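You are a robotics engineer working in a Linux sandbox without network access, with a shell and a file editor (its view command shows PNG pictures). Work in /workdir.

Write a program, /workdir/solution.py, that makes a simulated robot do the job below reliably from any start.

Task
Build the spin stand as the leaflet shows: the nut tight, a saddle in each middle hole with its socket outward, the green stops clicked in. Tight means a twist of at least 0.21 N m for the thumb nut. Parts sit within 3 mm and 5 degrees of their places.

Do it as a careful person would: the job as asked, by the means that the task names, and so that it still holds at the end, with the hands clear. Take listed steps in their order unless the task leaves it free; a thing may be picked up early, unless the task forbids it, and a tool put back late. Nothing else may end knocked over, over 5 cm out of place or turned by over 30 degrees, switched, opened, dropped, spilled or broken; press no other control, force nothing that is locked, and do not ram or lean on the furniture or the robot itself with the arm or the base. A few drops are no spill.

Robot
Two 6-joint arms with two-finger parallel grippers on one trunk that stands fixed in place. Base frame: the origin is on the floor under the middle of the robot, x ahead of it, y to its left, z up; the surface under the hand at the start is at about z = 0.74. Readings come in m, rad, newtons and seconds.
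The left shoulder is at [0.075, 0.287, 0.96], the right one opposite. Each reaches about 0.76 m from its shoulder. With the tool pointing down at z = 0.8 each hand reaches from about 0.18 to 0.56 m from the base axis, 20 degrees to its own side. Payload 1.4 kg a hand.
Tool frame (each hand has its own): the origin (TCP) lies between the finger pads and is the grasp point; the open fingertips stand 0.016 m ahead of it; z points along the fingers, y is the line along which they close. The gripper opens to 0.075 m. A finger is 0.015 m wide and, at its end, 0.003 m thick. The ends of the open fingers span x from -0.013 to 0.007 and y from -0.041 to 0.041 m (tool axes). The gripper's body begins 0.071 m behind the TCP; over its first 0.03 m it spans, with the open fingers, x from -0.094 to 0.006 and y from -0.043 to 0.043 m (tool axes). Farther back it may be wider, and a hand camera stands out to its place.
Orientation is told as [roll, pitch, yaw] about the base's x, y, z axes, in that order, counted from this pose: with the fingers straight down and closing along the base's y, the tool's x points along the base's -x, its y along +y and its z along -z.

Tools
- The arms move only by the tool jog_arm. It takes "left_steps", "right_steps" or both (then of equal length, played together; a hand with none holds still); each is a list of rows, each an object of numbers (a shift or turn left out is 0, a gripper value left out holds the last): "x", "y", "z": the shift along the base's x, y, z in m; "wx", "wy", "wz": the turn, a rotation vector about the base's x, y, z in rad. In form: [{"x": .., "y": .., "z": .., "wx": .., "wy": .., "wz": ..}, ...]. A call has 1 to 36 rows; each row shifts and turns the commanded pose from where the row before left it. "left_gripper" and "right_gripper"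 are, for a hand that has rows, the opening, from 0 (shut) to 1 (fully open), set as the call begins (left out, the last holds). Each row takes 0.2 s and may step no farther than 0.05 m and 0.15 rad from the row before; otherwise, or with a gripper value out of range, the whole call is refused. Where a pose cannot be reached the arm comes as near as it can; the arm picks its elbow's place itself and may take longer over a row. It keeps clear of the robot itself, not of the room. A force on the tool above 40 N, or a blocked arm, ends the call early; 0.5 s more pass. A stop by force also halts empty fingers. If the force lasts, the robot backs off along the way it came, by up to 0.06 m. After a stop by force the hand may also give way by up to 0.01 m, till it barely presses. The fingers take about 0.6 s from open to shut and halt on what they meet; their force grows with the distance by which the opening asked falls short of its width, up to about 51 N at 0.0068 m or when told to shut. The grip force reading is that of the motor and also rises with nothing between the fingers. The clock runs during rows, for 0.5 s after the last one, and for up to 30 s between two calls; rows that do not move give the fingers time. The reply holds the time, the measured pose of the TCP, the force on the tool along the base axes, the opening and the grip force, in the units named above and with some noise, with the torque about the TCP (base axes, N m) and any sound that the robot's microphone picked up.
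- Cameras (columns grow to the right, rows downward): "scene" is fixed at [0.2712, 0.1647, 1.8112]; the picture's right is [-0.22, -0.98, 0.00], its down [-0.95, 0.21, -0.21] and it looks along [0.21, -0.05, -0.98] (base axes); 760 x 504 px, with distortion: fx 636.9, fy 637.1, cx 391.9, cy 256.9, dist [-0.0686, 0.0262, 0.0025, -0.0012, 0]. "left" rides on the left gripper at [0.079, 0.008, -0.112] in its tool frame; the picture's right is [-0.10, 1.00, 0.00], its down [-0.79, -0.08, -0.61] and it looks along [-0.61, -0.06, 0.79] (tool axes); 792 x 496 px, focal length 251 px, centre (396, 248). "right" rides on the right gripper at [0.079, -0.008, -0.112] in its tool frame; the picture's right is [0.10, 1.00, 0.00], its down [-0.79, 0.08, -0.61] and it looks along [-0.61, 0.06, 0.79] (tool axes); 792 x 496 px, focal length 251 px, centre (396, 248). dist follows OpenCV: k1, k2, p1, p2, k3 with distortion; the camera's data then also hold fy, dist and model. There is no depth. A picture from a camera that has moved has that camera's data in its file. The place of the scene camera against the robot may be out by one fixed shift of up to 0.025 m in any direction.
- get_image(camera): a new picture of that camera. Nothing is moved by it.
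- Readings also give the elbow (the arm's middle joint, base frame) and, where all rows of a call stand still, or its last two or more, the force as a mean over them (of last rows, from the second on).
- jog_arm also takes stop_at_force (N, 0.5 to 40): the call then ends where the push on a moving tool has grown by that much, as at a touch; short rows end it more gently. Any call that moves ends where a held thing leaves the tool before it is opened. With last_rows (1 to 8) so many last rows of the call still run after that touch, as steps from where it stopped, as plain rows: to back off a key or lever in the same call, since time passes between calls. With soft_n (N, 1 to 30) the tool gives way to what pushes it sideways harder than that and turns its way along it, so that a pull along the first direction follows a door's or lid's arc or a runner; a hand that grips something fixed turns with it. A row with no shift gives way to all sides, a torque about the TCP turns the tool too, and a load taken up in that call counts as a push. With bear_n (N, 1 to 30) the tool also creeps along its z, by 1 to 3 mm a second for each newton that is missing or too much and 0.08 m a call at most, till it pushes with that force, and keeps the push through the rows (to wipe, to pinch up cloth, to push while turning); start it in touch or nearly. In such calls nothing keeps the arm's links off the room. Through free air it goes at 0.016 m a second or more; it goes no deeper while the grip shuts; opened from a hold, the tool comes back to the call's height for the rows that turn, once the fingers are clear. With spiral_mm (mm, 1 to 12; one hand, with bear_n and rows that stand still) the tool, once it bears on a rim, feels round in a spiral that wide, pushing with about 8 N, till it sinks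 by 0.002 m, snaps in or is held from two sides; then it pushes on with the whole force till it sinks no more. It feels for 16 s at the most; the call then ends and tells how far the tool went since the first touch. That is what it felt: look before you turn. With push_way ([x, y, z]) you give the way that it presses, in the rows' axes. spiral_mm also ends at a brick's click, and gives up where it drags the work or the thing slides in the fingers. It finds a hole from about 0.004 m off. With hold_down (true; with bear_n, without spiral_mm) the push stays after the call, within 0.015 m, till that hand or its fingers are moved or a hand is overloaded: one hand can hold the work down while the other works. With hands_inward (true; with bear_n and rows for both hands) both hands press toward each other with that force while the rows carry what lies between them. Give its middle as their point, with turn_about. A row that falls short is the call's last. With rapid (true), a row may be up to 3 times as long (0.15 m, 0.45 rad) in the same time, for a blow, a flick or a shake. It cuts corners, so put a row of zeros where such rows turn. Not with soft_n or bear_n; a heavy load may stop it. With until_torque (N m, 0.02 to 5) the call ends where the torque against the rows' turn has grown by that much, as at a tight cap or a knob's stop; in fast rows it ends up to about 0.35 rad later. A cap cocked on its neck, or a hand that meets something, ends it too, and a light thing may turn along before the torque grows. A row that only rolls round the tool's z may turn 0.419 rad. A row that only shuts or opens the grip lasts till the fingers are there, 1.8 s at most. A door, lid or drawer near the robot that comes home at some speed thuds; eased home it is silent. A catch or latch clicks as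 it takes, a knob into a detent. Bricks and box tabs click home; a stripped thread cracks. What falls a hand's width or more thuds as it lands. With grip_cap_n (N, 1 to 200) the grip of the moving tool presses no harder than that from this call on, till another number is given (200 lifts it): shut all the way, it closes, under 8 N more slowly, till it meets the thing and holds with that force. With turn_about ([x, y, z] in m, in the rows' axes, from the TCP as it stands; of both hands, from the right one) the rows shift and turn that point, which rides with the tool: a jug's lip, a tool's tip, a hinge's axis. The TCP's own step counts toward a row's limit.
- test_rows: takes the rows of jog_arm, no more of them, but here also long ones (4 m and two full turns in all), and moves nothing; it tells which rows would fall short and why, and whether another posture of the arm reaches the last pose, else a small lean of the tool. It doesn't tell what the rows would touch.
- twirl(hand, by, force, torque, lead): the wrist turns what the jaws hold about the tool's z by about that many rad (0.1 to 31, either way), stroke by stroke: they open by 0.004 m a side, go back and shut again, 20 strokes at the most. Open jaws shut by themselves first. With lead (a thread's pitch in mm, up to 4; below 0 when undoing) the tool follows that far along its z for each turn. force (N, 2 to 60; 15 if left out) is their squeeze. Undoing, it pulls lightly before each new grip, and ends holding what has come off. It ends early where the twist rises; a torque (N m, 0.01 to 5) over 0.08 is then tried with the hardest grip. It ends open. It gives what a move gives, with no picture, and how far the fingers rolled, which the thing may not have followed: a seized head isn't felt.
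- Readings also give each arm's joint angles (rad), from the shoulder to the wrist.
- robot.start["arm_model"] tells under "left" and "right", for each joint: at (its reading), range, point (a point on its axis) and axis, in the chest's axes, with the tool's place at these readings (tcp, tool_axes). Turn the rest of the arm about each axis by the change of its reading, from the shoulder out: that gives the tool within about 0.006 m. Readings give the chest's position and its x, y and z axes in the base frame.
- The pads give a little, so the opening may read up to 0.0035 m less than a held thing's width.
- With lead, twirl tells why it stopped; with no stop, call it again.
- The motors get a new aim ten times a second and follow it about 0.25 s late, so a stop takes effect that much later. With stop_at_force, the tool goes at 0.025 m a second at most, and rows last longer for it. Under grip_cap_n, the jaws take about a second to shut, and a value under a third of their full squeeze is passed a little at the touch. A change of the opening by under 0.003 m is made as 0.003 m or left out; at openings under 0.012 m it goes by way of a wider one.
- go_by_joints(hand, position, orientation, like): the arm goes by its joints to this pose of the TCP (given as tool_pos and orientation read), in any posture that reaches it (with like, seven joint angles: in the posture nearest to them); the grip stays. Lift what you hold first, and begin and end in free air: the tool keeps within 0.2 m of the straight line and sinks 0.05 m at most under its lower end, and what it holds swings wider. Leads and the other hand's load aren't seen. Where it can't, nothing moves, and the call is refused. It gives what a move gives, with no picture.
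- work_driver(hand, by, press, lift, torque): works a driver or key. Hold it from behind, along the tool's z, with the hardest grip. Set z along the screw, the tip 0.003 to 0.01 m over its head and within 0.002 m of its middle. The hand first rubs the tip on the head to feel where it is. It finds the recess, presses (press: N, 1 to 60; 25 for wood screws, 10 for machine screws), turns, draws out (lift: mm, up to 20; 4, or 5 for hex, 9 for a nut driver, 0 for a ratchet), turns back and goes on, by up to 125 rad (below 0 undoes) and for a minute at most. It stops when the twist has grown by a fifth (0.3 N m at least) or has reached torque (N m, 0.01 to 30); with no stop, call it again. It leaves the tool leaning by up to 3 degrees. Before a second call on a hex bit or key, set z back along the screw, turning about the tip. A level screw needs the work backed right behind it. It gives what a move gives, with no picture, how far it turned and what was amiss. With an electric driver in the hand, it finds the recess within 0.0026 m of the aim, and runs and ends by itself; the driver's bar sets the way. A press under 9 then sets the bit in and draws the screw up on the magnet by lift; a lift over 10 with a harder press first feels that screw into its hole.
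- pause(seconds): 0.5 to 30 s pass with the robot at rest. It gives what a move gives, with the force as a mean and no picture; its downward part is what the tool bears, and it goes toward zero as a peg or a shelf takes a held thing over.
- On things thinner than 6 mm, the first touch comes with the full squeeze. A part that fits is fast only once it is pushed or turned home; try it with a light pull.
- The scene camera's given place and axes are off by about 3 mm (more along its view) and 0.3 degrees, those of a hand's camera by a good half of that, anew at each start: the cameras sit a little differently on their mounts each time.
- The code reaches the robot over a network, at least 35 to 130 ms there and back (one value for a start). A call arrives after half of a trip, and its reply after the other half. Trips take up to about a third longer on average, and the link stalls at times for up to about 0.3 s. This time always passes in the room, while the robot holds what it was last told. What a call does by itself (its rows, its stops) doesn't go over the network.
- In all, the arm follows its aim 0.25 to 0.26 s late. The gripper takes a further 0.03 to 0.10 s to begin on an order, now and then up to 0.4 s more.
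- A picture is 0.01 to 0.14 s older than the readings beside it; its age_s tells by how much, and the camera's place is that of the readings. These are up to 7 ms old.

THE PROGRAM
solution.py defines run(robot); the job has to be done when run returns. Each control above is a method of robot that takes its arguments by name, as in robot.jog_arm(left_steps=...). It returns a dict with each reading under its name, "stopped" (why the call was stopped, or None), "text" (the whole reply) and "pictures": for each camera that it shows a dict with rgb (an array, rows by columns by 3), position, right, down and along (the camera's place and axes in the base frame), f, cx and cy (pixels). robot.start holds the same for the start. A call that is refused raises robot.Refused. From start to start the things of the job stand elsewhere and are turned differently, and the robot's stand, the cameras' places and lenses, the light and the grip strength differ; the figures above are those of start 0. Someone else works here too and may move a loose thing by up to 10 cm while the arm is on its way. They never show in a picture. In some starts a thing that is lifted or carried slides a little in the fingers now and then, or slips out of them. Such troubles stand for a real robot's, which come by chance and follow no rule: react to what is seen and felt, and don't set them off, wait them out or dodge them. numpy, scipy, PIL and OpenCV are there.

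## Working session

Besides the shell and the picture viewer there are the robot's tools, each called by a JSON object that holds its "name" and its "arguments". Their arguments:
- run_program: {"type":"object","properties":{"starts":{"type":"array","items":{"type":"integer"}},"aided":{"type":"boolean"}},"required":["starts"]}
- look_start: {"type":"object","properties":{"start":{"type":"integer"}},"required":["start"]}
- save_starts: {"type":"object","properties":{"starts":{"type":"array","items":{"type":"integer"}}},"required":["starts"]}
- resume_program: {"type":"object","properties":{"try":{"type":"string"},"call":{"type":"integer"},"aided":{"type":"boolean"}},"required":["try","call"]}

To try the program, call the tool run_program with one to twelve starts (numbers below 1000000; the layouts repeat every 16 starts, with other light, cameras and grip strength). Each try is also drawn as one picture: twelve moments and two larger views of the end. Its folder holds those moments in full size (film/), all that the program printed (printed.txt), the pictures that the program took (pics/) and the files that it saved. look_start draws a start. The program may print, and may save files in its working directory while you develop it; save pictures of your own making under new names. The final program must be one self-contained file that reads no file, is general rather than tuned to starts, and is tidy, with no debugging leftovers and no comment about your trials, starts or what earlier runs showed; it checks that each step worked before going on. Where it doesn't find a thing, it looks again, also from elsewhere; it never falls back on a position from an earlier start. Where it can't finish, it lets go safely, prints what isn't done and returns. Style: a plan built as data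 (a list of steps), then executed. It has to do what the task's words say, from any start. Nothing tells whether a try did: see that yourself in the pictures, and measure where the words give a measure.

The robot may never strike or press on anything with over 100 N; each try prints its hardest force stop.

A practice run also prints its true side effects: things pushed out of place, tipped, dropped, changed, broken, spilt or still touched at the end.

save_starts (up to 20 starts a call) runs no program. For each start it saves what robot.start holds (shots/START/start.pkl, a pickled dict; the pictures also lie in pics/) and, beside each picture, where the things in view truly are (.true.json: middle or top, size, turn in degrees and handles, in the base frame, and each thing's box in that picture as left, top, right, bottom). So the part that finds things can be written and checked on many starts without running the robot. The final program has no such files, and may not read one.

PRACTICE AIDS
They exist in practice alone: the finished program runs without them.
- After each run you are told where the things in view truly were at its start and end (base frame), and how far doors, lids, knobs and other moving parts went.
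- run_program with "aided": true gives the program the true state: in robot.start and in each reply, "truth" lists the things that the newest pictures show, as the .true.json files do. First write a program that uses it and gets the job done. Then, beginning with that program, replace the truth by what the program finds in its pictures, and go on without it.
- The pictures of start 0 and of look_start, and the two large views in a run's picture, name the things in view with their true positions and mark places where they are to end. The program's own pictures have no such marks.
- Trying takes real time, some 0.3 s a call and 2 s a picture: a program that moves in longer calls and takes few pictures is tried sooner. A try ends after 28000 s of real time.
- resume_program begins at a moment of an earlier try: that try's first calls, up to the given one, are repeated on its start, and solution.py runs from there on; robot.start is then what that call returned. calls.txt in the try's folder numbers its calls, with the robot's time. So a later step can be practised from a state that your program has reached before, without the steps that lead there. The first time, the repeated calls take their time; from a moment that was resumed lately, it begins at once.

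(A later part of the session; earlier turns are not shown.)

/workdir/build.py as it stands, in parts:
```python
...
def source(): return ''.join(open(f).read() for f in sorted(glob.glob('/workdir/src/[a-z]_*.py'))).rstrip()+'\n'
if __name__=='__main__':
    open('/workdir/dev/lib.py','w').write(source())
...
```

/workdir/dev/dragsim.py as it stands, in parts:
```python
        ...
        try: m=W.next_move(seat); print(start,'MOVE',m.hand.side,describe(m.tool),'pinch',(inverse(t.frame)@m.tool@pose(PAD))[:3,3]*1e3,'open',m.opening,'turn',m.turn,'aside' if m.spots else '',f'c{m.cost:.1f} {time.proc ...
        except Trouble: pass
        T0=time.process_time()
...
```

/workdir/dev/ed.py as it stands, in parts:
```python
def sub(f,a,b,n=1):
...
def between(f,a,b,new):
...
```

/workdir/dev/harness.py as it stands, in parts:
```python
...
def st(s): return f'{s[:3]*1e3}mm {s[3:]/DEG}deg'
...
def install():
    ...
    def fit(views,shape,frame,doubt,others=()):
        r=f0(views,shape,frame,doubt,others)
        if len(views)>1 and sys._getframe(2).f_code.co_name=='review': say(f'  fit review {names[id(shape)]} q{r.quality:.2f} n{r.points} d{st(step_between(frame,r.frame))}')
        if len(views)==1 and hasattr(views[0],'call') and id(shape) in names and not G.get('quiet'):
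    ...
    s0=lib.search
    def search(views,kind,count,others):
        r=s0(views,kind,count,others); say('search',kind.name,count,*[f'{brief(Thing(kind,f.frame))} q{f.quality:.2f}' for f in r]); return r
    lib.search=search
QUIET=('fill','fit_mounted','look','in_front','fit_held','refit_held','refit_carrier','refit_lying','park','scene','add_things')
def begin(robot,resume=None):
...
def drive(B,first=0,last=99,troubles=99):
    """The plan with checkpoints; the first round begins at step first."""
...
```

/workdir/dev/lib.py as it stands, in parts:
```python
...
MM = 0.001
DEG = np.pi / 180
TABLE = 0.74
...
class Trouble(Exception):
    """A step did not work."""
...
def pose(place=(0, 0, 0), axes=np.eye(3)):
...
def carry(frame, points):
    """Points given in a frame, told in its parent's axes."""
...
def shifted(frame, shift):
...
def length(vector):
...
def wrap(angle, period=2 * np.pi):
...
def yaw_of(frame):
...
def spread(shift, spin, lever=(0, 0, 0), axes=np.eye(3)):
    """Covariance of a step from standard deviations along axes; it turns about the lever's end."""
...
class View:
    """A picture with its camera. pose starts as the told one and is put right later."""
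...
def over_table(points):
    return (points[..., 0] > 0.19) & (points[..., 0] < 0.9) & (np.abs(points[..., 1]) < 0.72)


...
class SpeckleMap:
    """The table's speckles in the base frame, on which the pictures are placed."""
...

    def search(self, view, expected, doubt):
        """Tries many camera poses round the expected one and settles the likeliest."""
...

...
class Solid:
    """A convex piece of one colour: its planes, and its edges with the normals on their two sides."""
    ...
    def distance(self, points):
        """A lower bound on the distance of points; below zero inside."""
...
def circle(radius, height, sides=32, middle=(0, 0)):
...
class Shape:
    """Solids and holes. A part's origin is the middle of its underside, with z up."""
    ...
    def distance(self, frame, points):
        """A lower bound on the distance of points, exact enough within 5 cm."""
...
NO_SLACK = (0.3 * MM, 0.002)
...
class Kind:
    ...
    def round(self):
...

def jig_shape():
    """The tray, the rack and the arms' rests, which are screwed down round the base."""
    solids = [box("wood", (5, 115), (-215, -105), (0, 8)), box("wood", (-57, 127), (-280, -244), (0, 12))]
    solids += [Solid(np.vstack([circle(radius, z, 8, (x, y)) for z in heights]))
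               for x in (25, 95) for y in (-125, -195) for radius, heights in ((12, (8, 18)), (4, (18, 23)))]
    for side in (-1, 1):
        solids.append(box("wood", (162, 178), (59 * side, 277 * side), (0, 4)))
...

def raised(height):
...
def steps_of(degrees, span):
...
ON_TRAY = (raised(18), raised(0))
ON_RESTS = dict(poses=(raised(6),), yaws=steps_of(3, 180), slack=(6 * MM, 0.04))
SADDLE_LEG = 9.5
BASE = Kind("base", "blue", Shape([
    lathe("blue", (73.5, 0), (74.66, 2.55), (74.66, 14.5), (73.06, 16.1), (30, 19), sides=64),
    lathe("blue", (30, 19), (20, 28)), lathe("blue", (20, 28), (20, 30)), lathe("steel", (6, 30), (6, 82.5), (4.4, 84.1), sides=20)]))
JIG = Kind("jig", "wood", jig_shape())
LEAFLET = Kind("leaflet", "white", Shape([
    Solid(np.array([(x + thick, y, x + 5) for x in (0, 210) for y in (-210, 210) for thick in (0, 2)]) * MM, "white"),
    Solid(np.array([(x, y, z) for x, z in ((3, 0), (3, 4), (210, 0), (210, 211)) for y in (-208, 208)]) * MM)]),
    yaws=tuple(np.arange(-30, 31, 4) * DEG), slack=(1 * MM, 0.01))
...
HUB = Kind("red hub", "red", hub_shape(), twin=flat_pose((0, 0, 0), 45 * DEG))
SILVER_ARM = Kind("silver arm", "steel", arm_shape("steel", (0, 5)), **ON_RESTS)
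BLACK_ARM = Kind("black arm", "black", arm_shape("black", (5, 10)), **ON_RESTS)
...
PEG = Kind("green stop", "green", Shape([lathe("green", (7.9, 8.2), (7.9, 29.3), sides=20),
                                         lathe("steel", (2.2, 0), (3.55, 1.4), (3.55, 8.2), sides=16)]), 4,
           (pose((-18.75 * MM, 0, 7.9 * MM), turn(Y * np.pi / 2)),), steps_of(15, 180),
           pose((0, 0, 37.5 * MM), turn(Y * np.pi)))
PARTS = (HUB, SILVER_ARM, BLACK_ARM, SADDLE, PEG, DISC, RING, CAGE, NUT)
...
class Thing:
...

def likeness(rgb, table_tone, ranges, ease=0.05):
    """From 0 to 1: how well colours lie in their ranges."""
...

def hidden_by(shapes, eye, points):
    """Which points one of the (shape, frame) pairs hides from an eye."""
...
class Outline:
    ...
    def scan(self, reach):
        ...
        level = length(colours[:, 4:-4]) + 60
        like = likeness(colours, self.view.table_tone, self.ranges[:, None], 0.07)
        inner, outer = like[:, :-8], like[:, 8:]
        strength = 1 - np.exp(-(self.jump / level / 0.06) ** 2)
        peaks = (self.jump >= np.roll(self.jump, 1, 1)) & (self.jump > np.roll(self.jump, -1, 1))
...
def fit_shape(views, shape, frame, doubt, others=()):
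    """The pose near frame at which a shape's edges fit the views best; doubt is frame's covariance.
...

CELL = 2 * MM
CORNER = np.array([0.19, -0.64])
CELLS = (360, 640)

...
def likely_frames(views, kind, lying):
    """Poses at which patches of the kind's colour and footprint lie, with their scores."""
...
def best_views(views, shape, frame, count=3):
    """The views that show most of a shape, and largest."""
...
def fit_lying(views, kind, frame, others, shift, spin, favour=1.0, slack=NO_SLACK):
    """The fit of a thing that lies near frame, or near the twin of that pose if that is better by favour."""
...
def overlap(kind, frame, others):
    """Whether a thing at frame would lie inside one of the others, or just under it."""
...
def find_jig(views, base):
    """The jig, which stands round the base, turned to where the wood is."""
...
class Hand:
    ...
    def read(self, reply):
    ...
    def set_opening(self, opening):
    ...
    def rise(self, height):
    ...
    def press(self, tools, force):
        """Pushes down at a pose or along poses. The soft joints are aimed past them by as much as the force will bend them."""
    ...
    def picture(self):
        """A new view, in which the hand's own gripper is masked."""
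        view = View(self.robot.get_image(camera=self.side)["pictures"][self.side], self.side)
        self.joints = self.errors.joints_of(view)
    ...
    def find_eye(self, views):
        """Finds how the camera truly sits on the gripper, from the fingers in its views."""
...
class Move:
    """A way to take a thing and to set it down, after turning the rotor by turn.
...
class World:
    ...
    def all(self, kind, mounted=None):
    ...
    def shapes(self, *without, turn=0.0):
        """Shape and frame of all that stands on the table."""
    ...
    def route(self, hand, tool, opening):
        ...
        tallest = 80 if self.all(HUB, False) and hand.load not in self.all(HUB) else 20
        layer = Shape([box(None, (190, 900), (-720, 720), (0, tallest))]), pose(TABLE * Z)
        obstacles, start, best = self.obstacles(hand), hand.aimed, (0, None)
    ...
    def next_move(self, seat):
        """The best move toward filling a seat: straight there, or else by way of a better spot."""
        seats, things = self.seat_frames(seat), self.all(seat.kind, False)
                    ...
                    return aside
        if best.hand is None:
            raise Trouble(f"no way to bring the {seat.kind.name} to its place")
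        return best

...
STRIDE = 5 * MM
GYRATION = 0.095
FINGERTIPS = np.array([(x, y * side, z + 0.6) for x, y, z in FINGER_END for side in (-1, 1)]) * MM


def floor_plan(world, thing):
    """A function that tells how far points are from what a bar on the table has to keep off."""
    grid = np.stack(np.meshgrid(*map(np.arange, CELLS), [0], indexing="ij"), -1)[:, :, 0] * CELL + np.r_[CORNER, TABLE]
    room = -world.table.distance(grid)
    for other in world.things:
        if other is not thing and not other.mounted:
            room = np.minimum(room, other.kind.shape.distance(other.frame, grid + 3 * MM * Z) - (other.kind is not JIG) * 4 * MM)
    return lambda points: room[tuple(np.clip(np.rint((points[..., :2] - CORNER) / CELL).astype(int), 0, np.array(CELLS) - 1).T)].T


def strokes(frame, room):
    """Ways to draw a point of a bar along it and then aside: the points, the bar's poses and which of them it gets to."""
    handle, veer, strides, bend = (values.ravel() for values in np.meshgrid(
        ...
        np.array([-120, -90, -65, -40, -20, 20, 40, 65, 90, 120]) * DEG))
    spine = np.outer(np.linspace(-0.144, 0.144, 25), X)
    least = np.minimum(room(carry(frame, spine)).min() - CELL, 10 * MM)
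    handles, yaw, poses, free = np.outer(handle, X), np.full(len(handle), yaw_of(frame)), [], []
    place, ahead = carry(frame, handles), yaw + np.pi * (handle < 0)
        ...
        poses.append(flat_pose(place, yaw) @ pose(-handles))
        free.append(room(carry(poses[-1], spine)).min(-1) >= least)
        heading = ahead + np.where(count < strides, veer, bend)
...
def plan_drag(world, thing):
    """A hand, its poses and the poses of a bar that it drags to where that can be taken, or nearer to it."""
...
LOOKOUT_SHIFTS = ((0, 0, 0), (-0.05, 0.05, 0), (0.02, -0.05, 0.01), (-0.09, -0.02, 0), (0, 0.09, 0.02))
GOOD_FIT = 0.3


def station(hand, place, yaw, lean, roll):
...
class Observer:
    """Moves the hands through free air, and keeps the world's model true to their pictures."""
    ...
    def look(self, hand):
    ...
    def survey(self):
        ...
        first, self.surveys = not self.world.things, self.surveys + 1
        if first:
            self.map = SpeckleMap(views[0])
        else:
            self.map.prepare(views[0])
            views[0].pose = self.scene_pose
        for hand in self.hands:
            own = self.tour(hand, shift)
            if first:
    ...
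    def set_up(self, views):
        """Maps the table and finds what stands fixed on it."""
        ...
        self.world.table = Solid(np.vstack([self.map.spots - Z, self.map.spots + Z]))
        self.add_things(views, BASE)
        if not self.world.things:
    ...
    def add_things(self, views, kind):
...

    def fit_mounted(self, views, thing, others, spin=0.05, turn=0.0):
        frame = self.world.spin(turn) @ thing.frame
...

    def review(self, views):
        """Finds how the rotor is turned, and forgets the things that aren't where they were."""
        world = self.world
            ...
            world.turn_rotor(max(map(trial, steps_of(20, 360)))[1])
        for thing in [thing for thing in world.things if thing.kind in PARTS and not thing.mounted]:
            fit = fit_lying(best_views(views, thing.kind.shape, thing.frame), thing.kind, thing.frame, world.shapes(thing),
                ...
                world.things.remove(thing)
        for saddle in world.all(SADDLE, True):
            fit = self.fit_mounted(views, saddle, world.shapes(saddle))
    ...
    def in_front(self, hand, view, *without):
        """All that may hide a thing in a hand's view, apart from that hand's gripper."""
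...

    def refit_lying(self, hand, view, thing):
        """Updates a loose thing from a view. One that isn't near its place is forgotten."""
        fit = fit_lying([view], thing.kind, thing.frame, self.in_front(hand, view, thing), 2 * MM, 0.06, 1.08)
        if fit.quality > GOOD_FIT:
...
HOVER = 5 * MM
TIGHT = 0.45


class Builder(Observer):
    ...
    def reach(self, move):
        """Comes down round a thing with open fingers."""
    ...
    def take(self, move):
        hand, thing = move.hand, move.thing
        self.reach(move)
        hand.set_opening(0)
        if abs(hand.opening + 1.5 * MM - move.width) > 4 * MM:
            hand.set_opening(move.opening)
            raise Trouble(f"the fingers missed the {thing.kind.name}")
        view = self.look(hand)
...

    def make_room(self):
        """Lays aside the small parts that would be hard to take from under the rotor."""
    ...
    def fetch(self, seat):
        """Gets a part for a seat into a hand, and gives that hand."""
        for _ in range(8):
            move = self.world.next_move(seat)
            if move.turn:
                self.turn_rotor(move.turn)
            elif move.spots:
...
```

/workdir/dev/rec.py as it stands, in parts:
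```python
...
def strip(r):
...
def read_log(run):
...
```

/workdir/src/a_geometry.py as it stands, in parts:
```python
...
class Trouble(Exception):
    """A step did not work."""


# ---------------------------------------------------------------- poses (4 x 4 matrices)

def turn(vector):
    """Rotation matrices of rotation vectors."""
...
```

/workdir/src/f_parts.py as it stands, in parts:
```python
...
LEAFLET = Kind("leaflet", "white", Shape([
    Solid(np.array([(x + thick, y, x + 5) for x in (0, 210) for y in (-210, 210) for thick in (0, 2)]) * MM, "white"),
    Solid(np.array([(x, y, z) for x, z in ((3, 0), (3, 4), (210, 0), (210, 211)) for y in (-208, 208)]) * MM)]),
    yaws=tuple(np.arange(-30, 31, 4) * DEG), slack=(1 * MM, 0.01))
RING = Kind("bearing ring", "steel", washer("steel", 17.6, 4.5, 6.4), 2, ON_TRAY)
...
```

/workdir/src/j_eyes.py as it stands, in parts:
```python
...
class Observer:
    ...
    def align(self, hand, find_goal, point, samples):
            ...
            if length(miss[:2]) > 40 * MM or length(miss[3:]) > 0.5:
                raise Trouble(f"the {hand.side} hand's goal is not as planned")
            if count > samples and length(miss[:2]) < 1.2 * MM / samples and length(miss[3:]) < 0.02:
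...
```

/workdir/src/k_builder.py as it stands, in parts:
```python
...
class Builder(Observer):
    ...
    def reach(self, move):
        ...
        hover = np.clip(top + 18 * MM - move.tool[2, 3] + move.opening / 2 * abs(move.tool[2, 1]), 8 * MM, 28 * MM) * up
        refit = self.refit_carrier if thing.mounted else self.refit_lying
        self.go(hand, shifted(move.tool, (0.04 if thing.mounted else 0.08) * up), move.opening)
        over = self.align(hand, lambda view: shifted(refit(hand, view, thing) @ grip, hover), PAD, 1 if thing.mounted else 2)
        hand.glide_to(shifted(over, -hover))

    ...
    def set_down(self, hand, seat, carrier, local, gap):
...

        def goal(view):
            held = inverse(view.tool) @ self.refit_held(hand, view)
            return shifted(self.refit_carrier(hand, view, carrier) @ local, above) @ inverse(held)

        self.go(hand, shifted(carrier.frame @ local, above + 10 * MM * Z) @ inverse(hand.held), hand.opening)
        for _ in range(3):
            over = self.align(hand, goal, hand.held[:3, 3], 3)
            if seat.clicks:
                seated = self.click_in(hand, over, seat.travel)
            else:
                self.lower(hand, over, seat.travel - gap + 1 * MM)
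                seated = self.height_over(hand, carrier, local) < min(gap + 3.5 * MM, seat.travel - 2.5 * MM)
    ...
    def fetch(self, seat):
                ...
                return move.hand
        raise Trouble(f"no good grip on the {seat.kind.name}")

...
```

View /workdir/tmp/o.png

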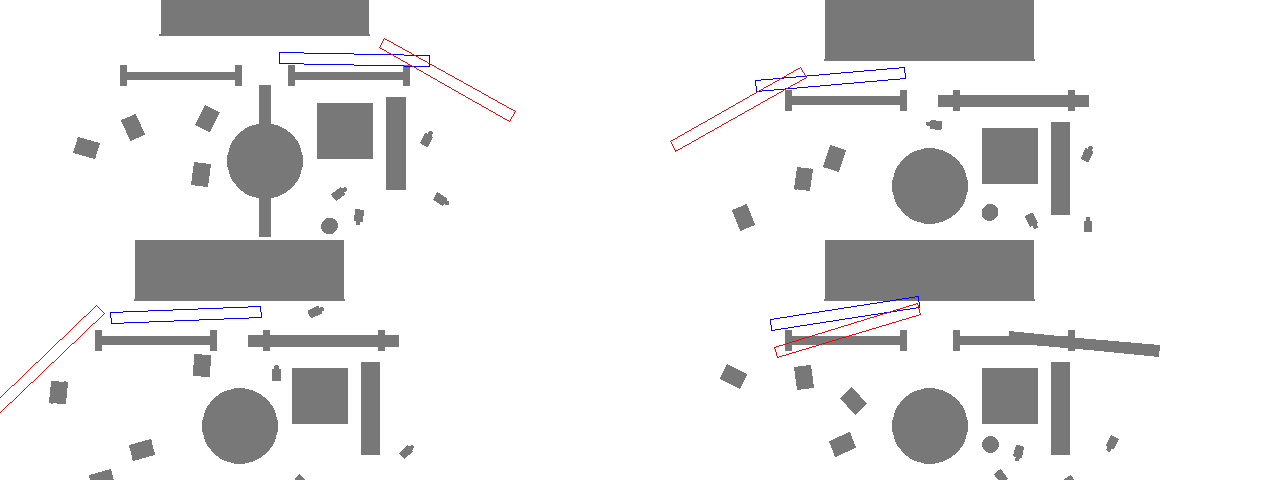

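```bash
cd /workdir/dev; cat tones.py; grep -h "fit_lying bearing\|fit_lying ball\|fit_lying clamp" ../runs/025_start{0,3,4,10}/trace.txt | awk '{print $1,$4,$6,$7}' | tr '\n' ';' | cut -c1-2500
```

```text
from det import *
import collections
R=collections.defaultdict(list)
def tone(v,P):
    px=v.pixels(P); ok=v.shows(px)
    if not ok.any(): return np.zeros((0,3))
    c=cv2.remap(v.rgb,px[ok][None].astype(np.float32),None,cv2.INTER_LINEAR)[0].astype(float); l=np.log(c+6)
    return np.c_[l[:,0]-l[:,1],l[:,2]-l[:,1],l[:,1]]-v.table_tone
for s in range(16):
    st=pickle.load(open(f'/workdir/shots/{s}/start.pkl','rb')); v=View(st['pictures']['scene']); find_speckles(v); T=truth(s)
    B=[t for t in T if 'box' in t and t['name'] in('yellow saddle','green stop peg','clamp disc','bearing ring','ball cage')]
    d=np.median([np.array(t['centre'])-v.on_level(np.array([[t['box'][0]+t['box'][2]-1,t['box'][1]+t['box'][3]-1]])/2,t['centre'][2]+0.013)[0] for t in B],0); v.pose=shifted(v.pose,(d[0],d[1],-0.013))
    for t in T:
        if 'box' not in t: continue
        c=np.array(t['centre']); c[2]=t['foot_top_z'][1]; n=t['name']
        if (t['box'][2]-t['box'][0])*(t['box'][3]-t['box'][1])<0.6*(t['size'][0]*t['size'][1]*600**2): continue
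        if 'arm' in n: P=c+np.outer([-0.115,-0.085,-0.05,0.05,0.085,0.115],[np.cos(t['yaw']*DEG),np.sin(t['yaw']*DEG),0])
        elif 'hub' in n: P=c+circle(20,-25,8)
        elif 'peg' in n or 'saddle' in n: P=c+circle(2,0,4)
        else: P=c+circle(10 if 'nut' in n else 15 if 'cage' in n else 12,0,8)
        R[n].append(np.median(tone(v,P),0))
        if 'cage' in n:
            b=c-(0.095,-0.125,0.018); R['tray'].append(np.median(tone(v,b+np.array([(0.06,-0.16,0),(0.06,-0.13,0),(0.06,-0.19,0)])),0)); R['rack'].append(np.median(tone(v,b+np.array([(0.035,-0.262,0.004),(0.08,-0.272,0.004),(0,-0.252,0.004)])),0))
    R['tabletone'].append(v.table_tone)
for n,L in R.items():
    L=np.array(L); print(f'{n:15}',len(L),' '.join(str(np.percentile(L[:,i],[0,15,50,85,100]).round(2)) for i in range(3)))
V,M,err=survey('008_start0')
mont([(255*colour_map(V,c,TABLE+h)[::-1,::-1,None].repeat(3,2)).astype(np.uint8) for c,h in (('brass',0.022),('wood',0.008),('white',0.0),('black',0.01))],'/workdir/tmp/a.png',2)
27 bearing q0.67 n88;29 bearing q0.52 n123;31 bearing q0.56 n127;82 ball q0.57 n93;84 ball q0.58 n111;86 ball q0.66 n124;88 ball q0.62 n124;90 ball q0.65 n122;118 bearing q0.60 n89;120 bearing q0.48 n126;122 bearing q0.49 n125;27 bearing q0.65 n89;29 bearing q0.57 n122;31 bearing q0.58 n124;33 bearing q0.53 n126;108 ball q0.23 n98;159 ball q0.22 n95;47 bearing q0.62 n94;49 bearing q0.24 n122;77 bearing q0.63 n92;79 bearing q0.28 n124;107 bearing q0.64 n91;109 bearing q0.30 n123;111 bearing q0.28 n126;139 bearing q0.61 n92;141 bearing q0.24 n122;169 bearing q0.63 n91;171 bearing q0.28 n122;27 bearing q0.66 n87;29 bearing q0.51 n124;31 bearing q0.58 n123;33 bearing q0.55 n125;59 ball q0.73 n84;61 ball q0.66 n115;63 ball q0.73 n114;65 ball q0.73 n114;67 ball q0.72 n116;91 bearing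 q0.65 n89;93 bearing q0.55 n125;95 bearing q0.54 n126;97 bearing q0.56 n124;99 bearing q0.60 n124;
```

```bash
cd /workdir/dev; python3 ov.py 025_start4 47 49 79 -c 3 -s 300 -p 25; cp ../tmp/o.png ../tmp/o1.png; python3 ov.py 025_start0 29 84 90 -c 3 -s 300 -p 25; cp ../tmp/o.png ../tmp/o2.png; python3 ov.py 025_start10 29 59 61 -c 3 -s 300 -p 25; python3 - <<'E'
import sys; sys.path.insert(0,'/workdir')
import cv2
from mont import mont
mont([cv2.imread(f'/workdir/tmp/{n}.png') for n in ('o1','o2','o')],'/workdir/tmp/o.png',1)
E
```

```text
(no output)
```

View /workdir/tmp/o.png

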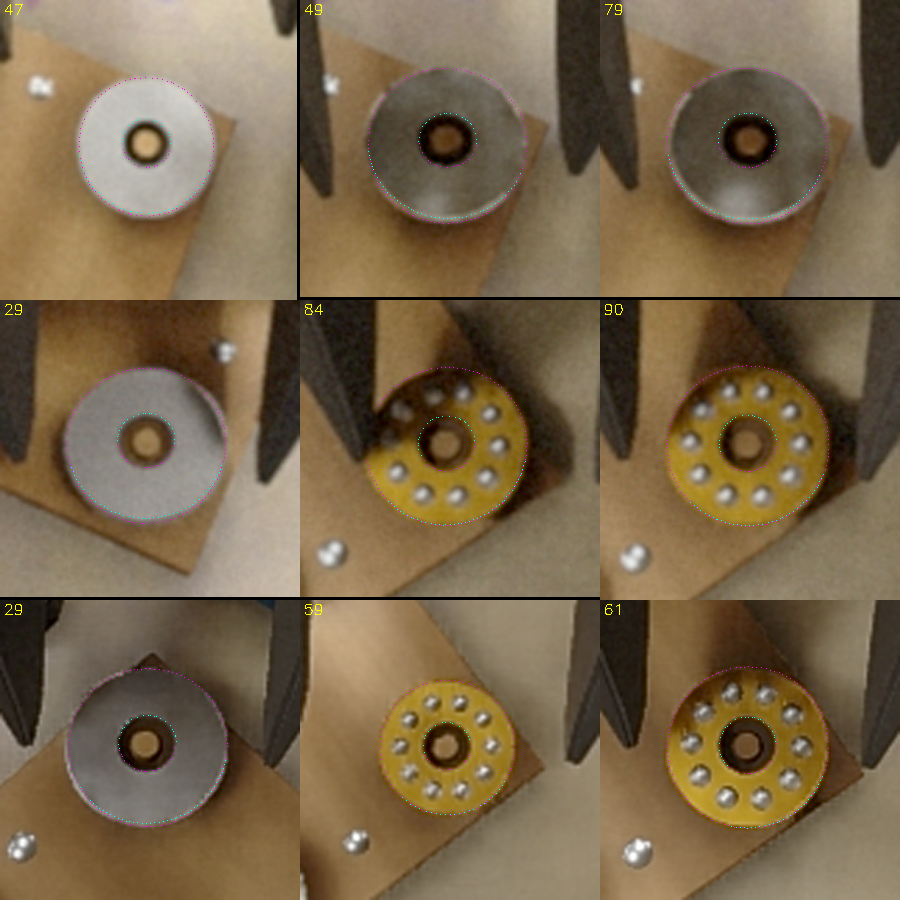

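```bash
cd /workdir; cat > /tmp/p.py <<'E'
import sys; sys.path.insert(0,'/workdir/dev')
from ed import *
between('g_fitting.py','def likeness','def hidden_by','''def likeness(rgb, table_tone, ranges, lenient=False):
    """From 0 to 1: how well colours lie in their ranges. A lenient test allows for deep shade."""
    red, green, blue = np.moveaxis(np.log(rgb + 6), -1, 0)
    limits, total = (ranges + table_tone[:, None]).astype(np.float32), 0
    hue = 0.07 + 0.12 * np.clip(np.float32(table_tone[2] - 0.4) - green, 0, 1) if lenient else 0.05
    for index, (tone, width) in enumerate(((red - green, hue), (blue - green, hue), (green, 0.5 if lenient else 0.25))):
        total = total + ((tone - np.clip(tone, limits[..., index, 0], limits[..., index, 1])) / width) ** 2
    return np.exp(-0.5 * total)


''')
sub('g_fitting.py','''        like = likeness(colours, self.view.table_tone, self.ranges[:, None], 0.07)
        inner, outer = like[:, :-8], like[:, 8:]
''','''        inner = likeness(colours[:, :-8], self.view.table_tone, self.ranges[:, None], True)
        outer = likeness(colours[:, 8:], self.view.table_tone, self.ranges[:, None])
''')
sub('g_search.py','CORNER = np.array([0.19, -0.64])\nCELLS = (360, 640)','CORNER = np.array([0.19, -0.76])\nCELLS = (340, 760)')
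sub('c_views.py','np.abs(points[..., 1]) < 0.72','np.abs(points[..., 1]) < 0.78')
sub('i_planning.py','(-720, 720)','(-780, 780)')
between('g_search.py','def search',None,'''def search(views, kind, count, others, hints=()):
    """Up to count things of a kind that aren't among the others, which are (shape, frame) pairs.

    hints are poses to be tried besides those that the colours suggest.
    """
    guesses = [guess for lying in kind.poses for guess in likely_frames(views, kind, lying) if not overlap(kind, guess[1], others)]
    guesses = sorted(guesses, key=lambda guess: -guess[0])[:(count + 2) * len(kind.poses)]
    guesses = [guess for guess in guesses if guess[0] > 0.3 * guesses[0][0]]
    fits = []
    for score, frame in guesses + [(0.4, frame) for frame in hints if not overlap(kind, frame, others)]:
        chosen = best_views(views, kind.shape, frame, 4)
        spin = 0.2 if len(kind.yaws) == 1 else kind.yaws[1] - kind.yaws[0]
        slack = kind.slack if kind is LEAFLET or frame[2, 3] > TABLE + 2 * MM else NO_SLACK
        fit = fit_lying(chosen, kind, frame, others, 25 * MM if kind is LEAFLET else 3 * MM, spin, slack=slack)
        fit = fit_lying(chosen, kind, fit.frame, others, 1.5 * MM, spin / 2, slack=np.divide(slack, 2))
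        fits.append((fit.quality * min(score, 0.5) ** 0.3 * (1.05 if slack is NO_SLACK else 1), fit))
    found = []
    for _, fit in sorted(fits, key=lambda pair: -pair[0]):
        taken = others + [(kind.shape, old.frame) for old in found]
        if fit.quality > GOOD_FIT and len(found) < count and not overlap(kind, fit.frame, taken):
            found.append(fit)
    return found


''')
sub('g_search.py','CELL = 2 * MM\n','GOOD_FIT = 0.3\nCELL = 2 * MM\n')
sub('j_eyes.py','GOOD_FIT = 0.3\n','')
sub('f_parts.py','ON_RESTS = dict(poses=(raised(6),), yaws=steps_of(3, 180), slack=(6 * MM, 0.04))','ON_RESTS = dict(poses=(raised(10), raised(0)), yaws=steps_of(3, 180), slack=(4 * MM, 0.04))')
sub('f_parts.py','''    solids += [Solid(np.vstack([circle(radius, z, 8, (x, y)) for z in heights]))
               for x in (25, 95) for y in (-125, -195) for radius, heights in ((12, (8, 18)), (4, (18, 23)))]
''','''    solids += [Solid(np.vstack([circle(radius, z, 8, post) for z in heights]))
               for post in POSTS for radius, heights in ((12, (8, 18)), (4, (18, 23)))]
''')
sub('f_parts.py','def jig_shape','''POSTS = tuple(itertools.product((25, 95), (-125, -195)))


def jig_shape''')
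# --- survey
sub('j_eyes.py','''        if first:
            self.set_up(views)
        else:
            self.review(views)
        for kind in PARTS:
            self.add_things(views, kind)
''','''        if first:
            self.set_up(views)
        self.review_rotor(views)
        self.find_loose_things(views)
''')
between('j_eyes.py','        self.add_things(views, BASE)','    def fit_mounted','''        for fit in search(views, BASE, 1, []):
            self.world.things = [Thing(BASE, fit.frame), Thing(JIG, find_jig(views, fit.frame).frame)]
        if not self.world.things:
            raise Trouble("the base is not in sight")

    def find_loose_things(self, views):
        """Finds the leaflet and the parts that aren't mounted anew: by their colours, on the tray or where they were."""
        world = self.world
        old = [thing for thing in world.things if thing.kind not in (BASE, JIG) and not thing.mounted]
        world.things = [thing for thing in world.things if thing not in old]
        posts = [world.all(JIG)[0].frame @ pose(np.r_[post, 0] * MM) @ ON_TRAY[0] for post in POSTS]
        for kind in (LEAFLET,) + PARTS:
            before = [thing for thing in old if thing.kind is kind]
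            hints = [thing.frame for thing in before] + posts * (kind.poses is ON_TRAY)
            missing = kind.count - len(world.all(kind))
            for fit in search(views, kind, missing, world.shapes(), hints) if missing else ():
                detours = [thing.detours for thing in before if length(thing.place - fit.frame[:3, 3]) < 0.04]
                world.things.append(Thing(kind, fit.frame, detours=max(detours, default=0)))

''')
sub('j_eyes.py','''    def review(self, views):
        """Finds how the rotor is turned, and forgets the things that aren't where they were."""''','''    def review_rotor(self, views):
        """Finds how the rotor is turned, and forgets the saddles that aren't on it."""''')
between('j_eyes.py','        for thing in [thing for thing in world.things if thing.kind in PARTS and not thing.mounted]:','        for saddle in world.all','')
sub('j_eyes.py','def refit_lying(self, hand, view, thing):','def refit_lying(self, hand, view, thing, shift=2 * MM):')
sub('j_eyes.py','self.in_front(hand, view, thing), 2 * MM, 0.06, 1.08)','self.in_front(hand, view, thing), shift, 0.06, 1.08)')
# --- drag
between('i_planning.py','def floor_plan','def strokes','''def floor_plan(world, thing):
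    """A function that tells how far points are from what a bar on the table has to keep off."""
    def reader(room):
        return lambda points: room[tuple(np.clip(np.rint((points[..., :2] - CORNER) / CELL).astype(int), 0, np.array(CELLS) - 1).T)].T

    grid = np.stack(np.meshgrid(*map(np.arange, CELLS), [0], indexing="ij"), -1)[:, :, 0] * CELL + np.r_[CORNER, TABLE + 3 * MM]
    fields = [-world.table.distance(grid)] + [other.kind.shape.distance(other.frame, grid) - (other.kind is not JIG) * 4 * MM
                                              for other in world.things if other is not thing and not other.mounted]
    return reader(np.min([field + max(12 * MM - reader(field)(carry(thing.frame, SPINE)).min(), 0) for field in fields], 0))


''')
sub('i_planning.py','''    spine = np.outer(np.linspace(-0.144, 0.144, 25), X)
    least = np.minimum(room(carry(frame, spine)).min() - CELL, 10 * MM)
''','')
sub('i_planning.py','room(carry(poses[-1], spine)).min(-1) >= least','room(carry(poses[-1], SPINE)).min(-1) > 9.5 * MM')
sub('i_planning.py','GYRATION = 0.095\n','GYRATION = 0.095\nSPINE = np.outer(np.linspace(-0.144, 0.144, 25), X)\n')
sub('i_planning.py','''or else by way of a better spot."""''','''or else by way of a better spot. It has no hand if there is none."""''')
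sub('i_planning.py','''        if best.hand is None:
            raise Trouble(f"no way to bring the {seat.kind.name} to its place")
''','')
sub('k_builder.py','''        for _ in range(8):
            move = self.world.next_move(seat)
            if move.turn:
''','''        for _ in range(12):
            move = self.world.next_move(seat)
            if move.hand is None:
                self.drag(move.thing)
            elif move.turn:
''')
sub('k_builder.py','    def make_room','''    def drag(self, thing):
        """Draws a bar over the table with shut fingertips, for as long as it follows as planned."""
        if thing.kind not in (SILVER_ARM, BLACK_ARM):
            raise Trouble(f"no way to bring the {thing.kind.name} to its place")
        hand, tools, frames = plan_drag(self.world, thing)
        self.reach(Move(hand, thing, tools[0], 0.0))
        lag = (hand.aimed - tools[0])[:3, 3]
        for last in range(7, len(tools) + 7, 7):
            last = min(last, len(tools) - 1)
            hand.press(shifted(tools[max(last - 7, 0):last + 1], lag), DRAG_FORCE)
            view = self.look(hand)
            reached = length((tools - view.tool)[:last + 1, :2, 3]).argmin()
            lag[:2] += 0.5 * (tools[last] - view.tool)[:2, 3]
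            thing.frame = frames[reached]
            self.refit_lying(hand, view, thing, 6 * MM)
            if length(carry(thing.frame, SPINE) - carry(frames[reached], SPINE)).max() > 15 * MM:
                break
        hand.press(hand.tool, 0)
        hand.rise(60 * MM)
        self.refit_lying(hand, self.look(hand), thing, 4 * MM)

    def make_room''')
sub('k_builder.py','TIGHT = 0.45\n','TIGHT = 0.45\nDRAG_FORCE = 3\n')
sub('k_builder.py','''        self.reach(move)
        hand.set_opening(0)
        if abs''','''        self.reach(move)
        if (hand.tool - hand.aimed)[2, 3] > 6 * MM:
            raise Trouble(f"a finger came down on something at the {thing.kind.name}")
        hand.set_opening(0)
        if abs''')
sub('/workdir/dev/harness.py','''    def search(views,kind,count,others):
        r=s0(views,kind,count,others)''','''    def search(views,kind,count,others,hints=()):
        r=s0(views,kind,count,others,hints)''')
sub('/workdir/dev/harness.py',"=='review'","=='review_rotor'")
sub('/workdir/dev/harness.py',"'scene','add_things')","'scene','find_loose_things')")
E
python3 /tmp/p.py; python3 build.py; cd dev; cat > det.py <<'E'
"""det.py RUN... : repeats the first survey of runs offline and compares with the truth"""
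from tools import *
from rec import *
import lib,copy
class Dummy: pass
def first_views(run,skip=0):
    L=read_log(run); st=copy.deepcopy(L[0][3]); R=Dummy(); R.start=st
    for h in ('left','right'): st['pictures'][h]=picture(run,L[0],h)
    B=Observer(R); P=[(e,L[i-1]) for i,e in enumerate(L) if e[1]=='get_image'][skip:skip+11]; V=[]
    jog={}
    for e in L:
        if e[1]=='jog_arm': jog=e[3]
        if any(e is p for p,_ in P):
            cam=e[2]['camera']
            if cam=='scene': V.append(View(picture(run,e))); B.map=SpeckleMap(V[0]); continue
            h=B.hands[cam=='right']; h.read(jog); R.get_image=lambda camera: {'pictures':{camera:picture(run,e)}}
            V.append(B.look(h))
    for h in B.hands: h.find_eye([v for v in V if v.side==h.side])
    V=[v for v in V if v.side is None or v.hits]; B.set_up(V); return B,V
NAMES={'saddle':'yellow saddle','green stop':'green stop peg'}
def report(B,start,Q):
    T=truth(start); out=[]; off=B.world.axis-np.r_[np.array([t for t in T if t['name']=='clamp disc'][0]['centre'][:2])+(-.095,.195),TABLE]
    for k in (LEAFLET,)+PARTS:
        s=k.name.split()[0 if 'arm' in k.name else -1]+' '
        for th in B.world.all(k):
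            q=Q[id(th.frame)]
            if k is LEAFLET: s+=f'{q:.2f}{((th.place-B.world.axis)*1e3).round().astype(int)}'; continue
            t=min([t for t in T if t['name']==NAMES.get(k.name,k.name)],key=lambda t:length(t['centre']+off-th.middle)); d=(th.middle-t['centre']-off)*1e3
            yaw=np.arctan2(th.frame[1,2],th.frame[0,2]) if k is PEG else yaw_of(th.frame); dy=0 if k.round else wrap(yaw-t['yaw']*DEG,np.pi/2 if k is HUB else np.pi if 'arm' in k.name else 2*np.pi)/DEG
            s+=f'{q:.2f}'[1:]+(f'!{d.round().astype(int)}y{dy:.0f}' if length(d)>2.5 or abs(dy)>(6 if k is PEG else 3) else '')+' '
        out.append(s.strip()+(' MISSING' if len(B.world.all(k))<k.count else ''))
    print(start,'|'.join(out),flush=True)
Q={}; s0=lib.search
def search(*a):
    r=s0(*a)
    for f in r: Q[id(f.frame)]=f.quality
    return r
lib.search=search
if __name__=='__main__':
    for run in sys.argv[1:]:
        B,V=first_views(run); B.find_loose_things(V); report(B,int(run.split('start')[1]),Q)
E
python3 det.py 025_start0 025_start3 025_start4 025_start10 021_start0 012_start11 012_start8; python3 dragsim.py
```

```text
0 leaflet 0.47[246  32   1]|hub .54![0 2 1]y0|silver .46|black .70|saddle .75 .73 .73![1 4 1]y-0 .55|stop .70![0 0 1]y-180 .67![ 8 -7  0]y-1 .67![1 1 0]y-179 .62![-1 -2  0]y180|disc .66|ring .58 .57|cage .62|nut .76
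3 leaflet 0.42[240  17   1]|hub .63![0 2 1]y-0|silver .66|black .74|saddle .85 .85 .84 .80|stop .76![-1 -1  0]y180 .75![0 0 0]y-179 .73![0 0 0]y-180 .71![ 0 -1  0]y-180|disc .77|ring .62 .58|cage .67|nut .78
4 leaflet 0.38[217 132   0]|hub .59|silver .67|black .73|saddle .80 .78![0 3 0]y0 .78 .73|stop .75![ 2 -2  0]y-179 .73![ 3 -1  0]y180 .72![ 0 -1  0]y-180 .67![ 1 -1  0]y-180|disc .67|ring .67 .65|cage .63|nut .72
10 leaflet 0.46[273  28   3]|hub .72|silver .54|black .87|saddle .87 .86 .84 .78|stop .75![ 0 -1  0]y180 .74![0 0 0]y-180 .67![ 1 -2  0]y-180 .59![ 2 -2  0]y-178|disc .76|ring .64 .62|cage .66|nut .77Traceback (most recent call last):
  File "/workdir/dev/det.py", line 41, in <module>
    B,V=first_views(run); B.find_loose_things(V); report(B,int(run.split('start')[1]),Q)
        ~~~~~~~~~~~^^^^^
  File "/workdir/dev/det.py", line 7, in first_views
    L=read_log(run); st=copy.deepcopy(L[0][3]); R=Dummy(); R.start=st
  File "/workdir/dev/rec.py", line 21, in read_log
    out=[]; f=open(f'/workdir/runs/{run}/log.pkl','rb')
              ~~~~^^^^^^^^^^^^^^^^^^^^^^^^^^^^^^^^^^^^^
FileNotFoundError: [Errno 2] No such file or directory: '/workdir/runs/021_start0/log.pkl'
Traceback (most recent call last):
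  File "/workdir/dev/dragsim.py", line 20, in <module>
    try: m=W.next_move(seat); print(start,'MOVE',m.hand.side,describe(m.tool),'pinch',(inverse(t.frame)@m.tool@pose(PAD))[:3,3]*1e3,'open',m.opening,'turn',m.turn,'aside' if m.spots else '',f'c{m.cost:.1f} {time.process_time()-T0:.0f}s'); break
                                                 ^^^^^^^^^^^
AttributeError: 'NoneType' object has no attribute 'side'
```

```bash
cd /workdir/dev; sed -i 's/yaw=np.arctan2(th.frame\[1,2\],th.frame\[0,2\])/yaw=np.arctan2(-th.frame[1,2],-th.frame[0,2])/; s/length(d)>2.5/length(d)>4/' det.py; sed -i "s/        try: m=W.next_move(seat); print/        try: m=W.next_move(seat); m.hand.side; print/; s/        except Trouble: pass/        except AttributeError: pass/" dragsim.py; python3 dragsim.py; cat > /tmp/b.py <<'E'
import sys; sys.path.insert(0,'/workdir/dev')
from det import *
ims=[]
for run in ('025_start4','025_start0'):
    B,V=first_views(run); B.find_loose_things(V)
    ims.append(overlay(V[0],[(t.kind.shape,t.frame) for t in B.world.things if t.kind in (LEAFLET,JIG,SILVER_ARM,BLACK_ARM)],size=700))
mont(ims,'/workdir/tmp/o.png',2)
E
python3 /tmp/b.py
```

```text
5 drag right y-105 l-12 r30 [ 0.703 -0.202] -> [ 0.591 -0.416] 57 bar [ 0.657 -0.298] -117 2s
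5 MOVE right y63 l32 r-11 pinch [38.      0.      9.6643] open 0.036 turn -0.5235987755982988  c5.2 0s
7 drag left y-75 l0 r30 [0.655 0.386] -> [0.54  0.554] 49 bar [0.611 0.443] 120 2s
7 MOVE left y120 l12 r-11 pinch [38.      0.      9.1643] open 0.036 turn 0.0  c1.3 0s
13 drag left y120 l-0 r-35 [0.666 0.404] -> [0.487 0.647] 80 bar [0.588 0.547] -47 2s
13 MOVE left y133 l-0 r-15 pinch [-38.      -0.       9.1883] open 0.036 turn 0.0  c0.9 0s
10 drag left y-75 l0 r30 [0.658 0.356] -> [0.539 0.554] 56 bar [0.614 0.446] -59 1s
10 MOVE left y121 l-4 r-15 pinch [38.      0.      9.6883] open 0.036 turn 0.0  c1.4 0s
```

View /workdir/tmp/o.png

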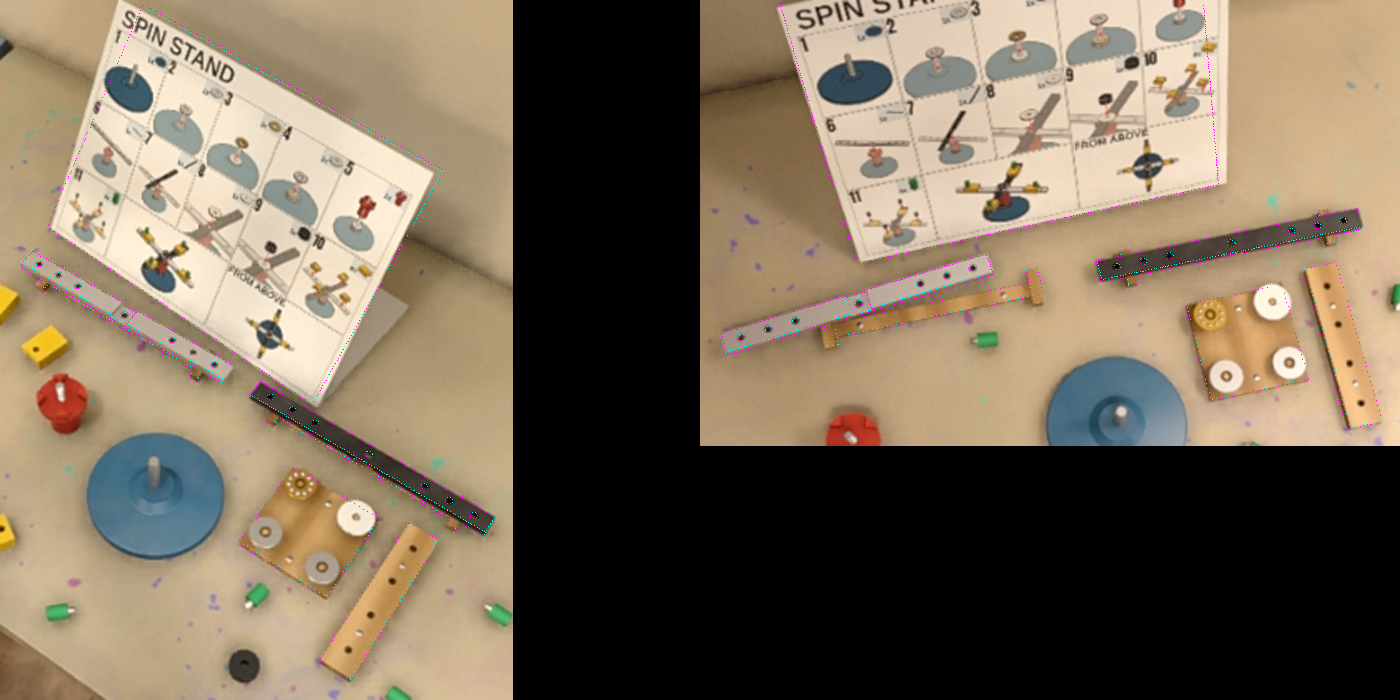

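```bash
cd /workdir/dev; cat > /tmp/b.py <<'E'
import sys; sys.path.insert(0,'/workdir/dev')
from det import *
S=[]
for run in ('025_start4','025_start0','025_start3'):
    B,V=first_views(run); B.find_loose_things(V); S.append((V,B.world.all(LEAFLET)[0].frame))
for xt,zt in ((210,215),(200,266),(185,266),(170,266),(155,266),(140,266),(185,235),(170,245)):
    sh=Shape([Solid(np.array([(x+t,y,z) for x,z in ((0,3),(xt,zt)) for y in (-210,210) for t in (0,2)])*MM,'white')])
    print(xt,zt,[f'{fit_shape(best_views(V,sh,F,6),sh,F,spread((3*MM,3*MM,.5*MM),(0.001,0.001,0.01))).quality:.2f}' for V,F in S])
E
python3 /tmp/b.py
```

```text
210 215 ['0.40', '0.41', '0.45']
200 266 ['0.43', '0.49', '0.53']
185 266 ['0.43', '0.63', '0.55']
170 266 ['0.66', '0.69', '0.58']
155 266 ['0.54', '0.64', '0.69']
140 266 ['0.47', '0.78', '0.50']
185 235 ['0.48', '0.48', '0.54']
170 245 ['0.47', '0.52', '0.51']
```

```bash
cd /workdir; cat > /tmp/p.py <<'E'
import sys; sys.path.insert(0,'/workdir/dev')
from ed import *
between('f_parts.py','    Solid(np.array([(x + thick, y, x + 5)','    yaws=tuple(np.arange(-30','''    Solid(np.array([(x + thick, y, z) for x, z in ((0, 3), (160, 266)) for y in (-210, 210) for thick in (0, 2)]) * MM, "white"),
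    Solid(np.array([(x, y, z) for x, z in ((3, 0), (3, 3), (210, 0), (163, 262)) for y in (-208, 208)]) * MM)]),
''')
sub('a_geometry.py','''    """A step did not work."""
''','''    """A step did not work."""


class Surprise(Trouble):
    """A thing is in sight, but doesn't lie as a plan took it to."""
''')
sub('j_eyes.py','''raise Trouble(f"the {hand.side} hand's goal is not as planned")''','''raise Surprise(f"the {hand.side} hand's goal is not as planned")''')
sub('k_builder.py','''        refit = self.refit_carrier if thing.mounted else self.refit_lying
        self.go(hand, shifted(move.tool, (0.04 if thing.mounted else 0.08) * up), move.opening)
        over = self.align(hand, lambda view: shifted(refit(hand, view, thing) @ grip, hover), PAD, 1 if thing.mounted else 2)
''','''
        def goal(view):
            tool = (self.refit_carrier if thing.mounted else self.refit_lying)(hand, view, thing) @ grip
            change = step_between(move.tool, tool)
            if not thing.mounted and (length(change[:3]) > 6 * MM or length(change[3:]) > 0.2):
                raise Surprise(f"the {thing.kind.name} lies otherwise")
            return shifted(tool, hover)

        self.go(hand, shifted(move.tool, (0.04 if thing.mounted else 0.08) * up), move.opening)
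        over = self.align(hand, goal, PAD, 1 if thing.mounted else 2)
''')
between('k_builder.py','            if move.hand is None:','        raise Trouble(f"no good grip','''            try:
                if move.hand is None:
                    self.drag(move.thing)
                elif move.turn:
                    self.turn_rotor(move.turn)
                elif move.spots:
                    self.lay_aside(move)
                else:
                    self.take(move)
                    return move.hand
            except Surprise:
                if any(hand.load for hand in self.hands):
                    raise
''')
between('g_search.py','    for score, frame in guesses + [','    found = []','''    for score, frame in guesses + [(None, frame) for frame in hints if not overlap(kind, frame, others)]:
        chosen, favour = best_views(views, kind.shape, frame, 4), 1.0 if score else 1.15
        spin = 0.2 if len(kind.yaws) == 1 else kind.yaws[1] - kind.yaws[0]
        slack = kind.slack if kind is LEAFLET or frame[2, 3] > TABLE + 2 * MM else NO_SLACK
        fit = fit_lying(chosen, kind, frame, others, 25 * MM if kind is LEAFLET else 3 * MM, spin, favour, slack)
        fit = fit_lying(chosen, kind, fit.frame, others, 1.5 * MM, spin / 2, favour, np.divide(slack, 2))
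        fits.append((fit.quality * favour * min(score or 1, 0.5) ** 0.3 * (1.05 if slack is NO_SLACK else 1), fit))
''')
E
python3 /tmp/p.py; python3 build.py; cat > solution.py <<'E'
import sys; sys.path.insert(0,'/workdir/dev')
from harness import *
def run(robot):
    drive(begin(robot),troubles=4)
E
cp solution.py dev/stub.py; cd dev; python3 det.py 025_start0 025_start4; (while true; do free -m | awk '/Mem/{print $3}'; sleep 20; done > /tmp/mem.txt 2>&1 &)
```

```text
0 leaflet 0.71[246  25   5]|hub .54|silver .46|black .70|saddle .75 .73 .73 .55|stop .70 .67![ 8 -7  0]y179 .67 .62|disc .65|ring .59 .57|cage .62|nut .76
4 leaflet 0.65[215 125   3]|hub .59|silver .67|black .73|saddle .80 .78 .78 .73|stop .75 .73 .72 .67|disc .68|ring .67 .64|cage .63|nut .72
```

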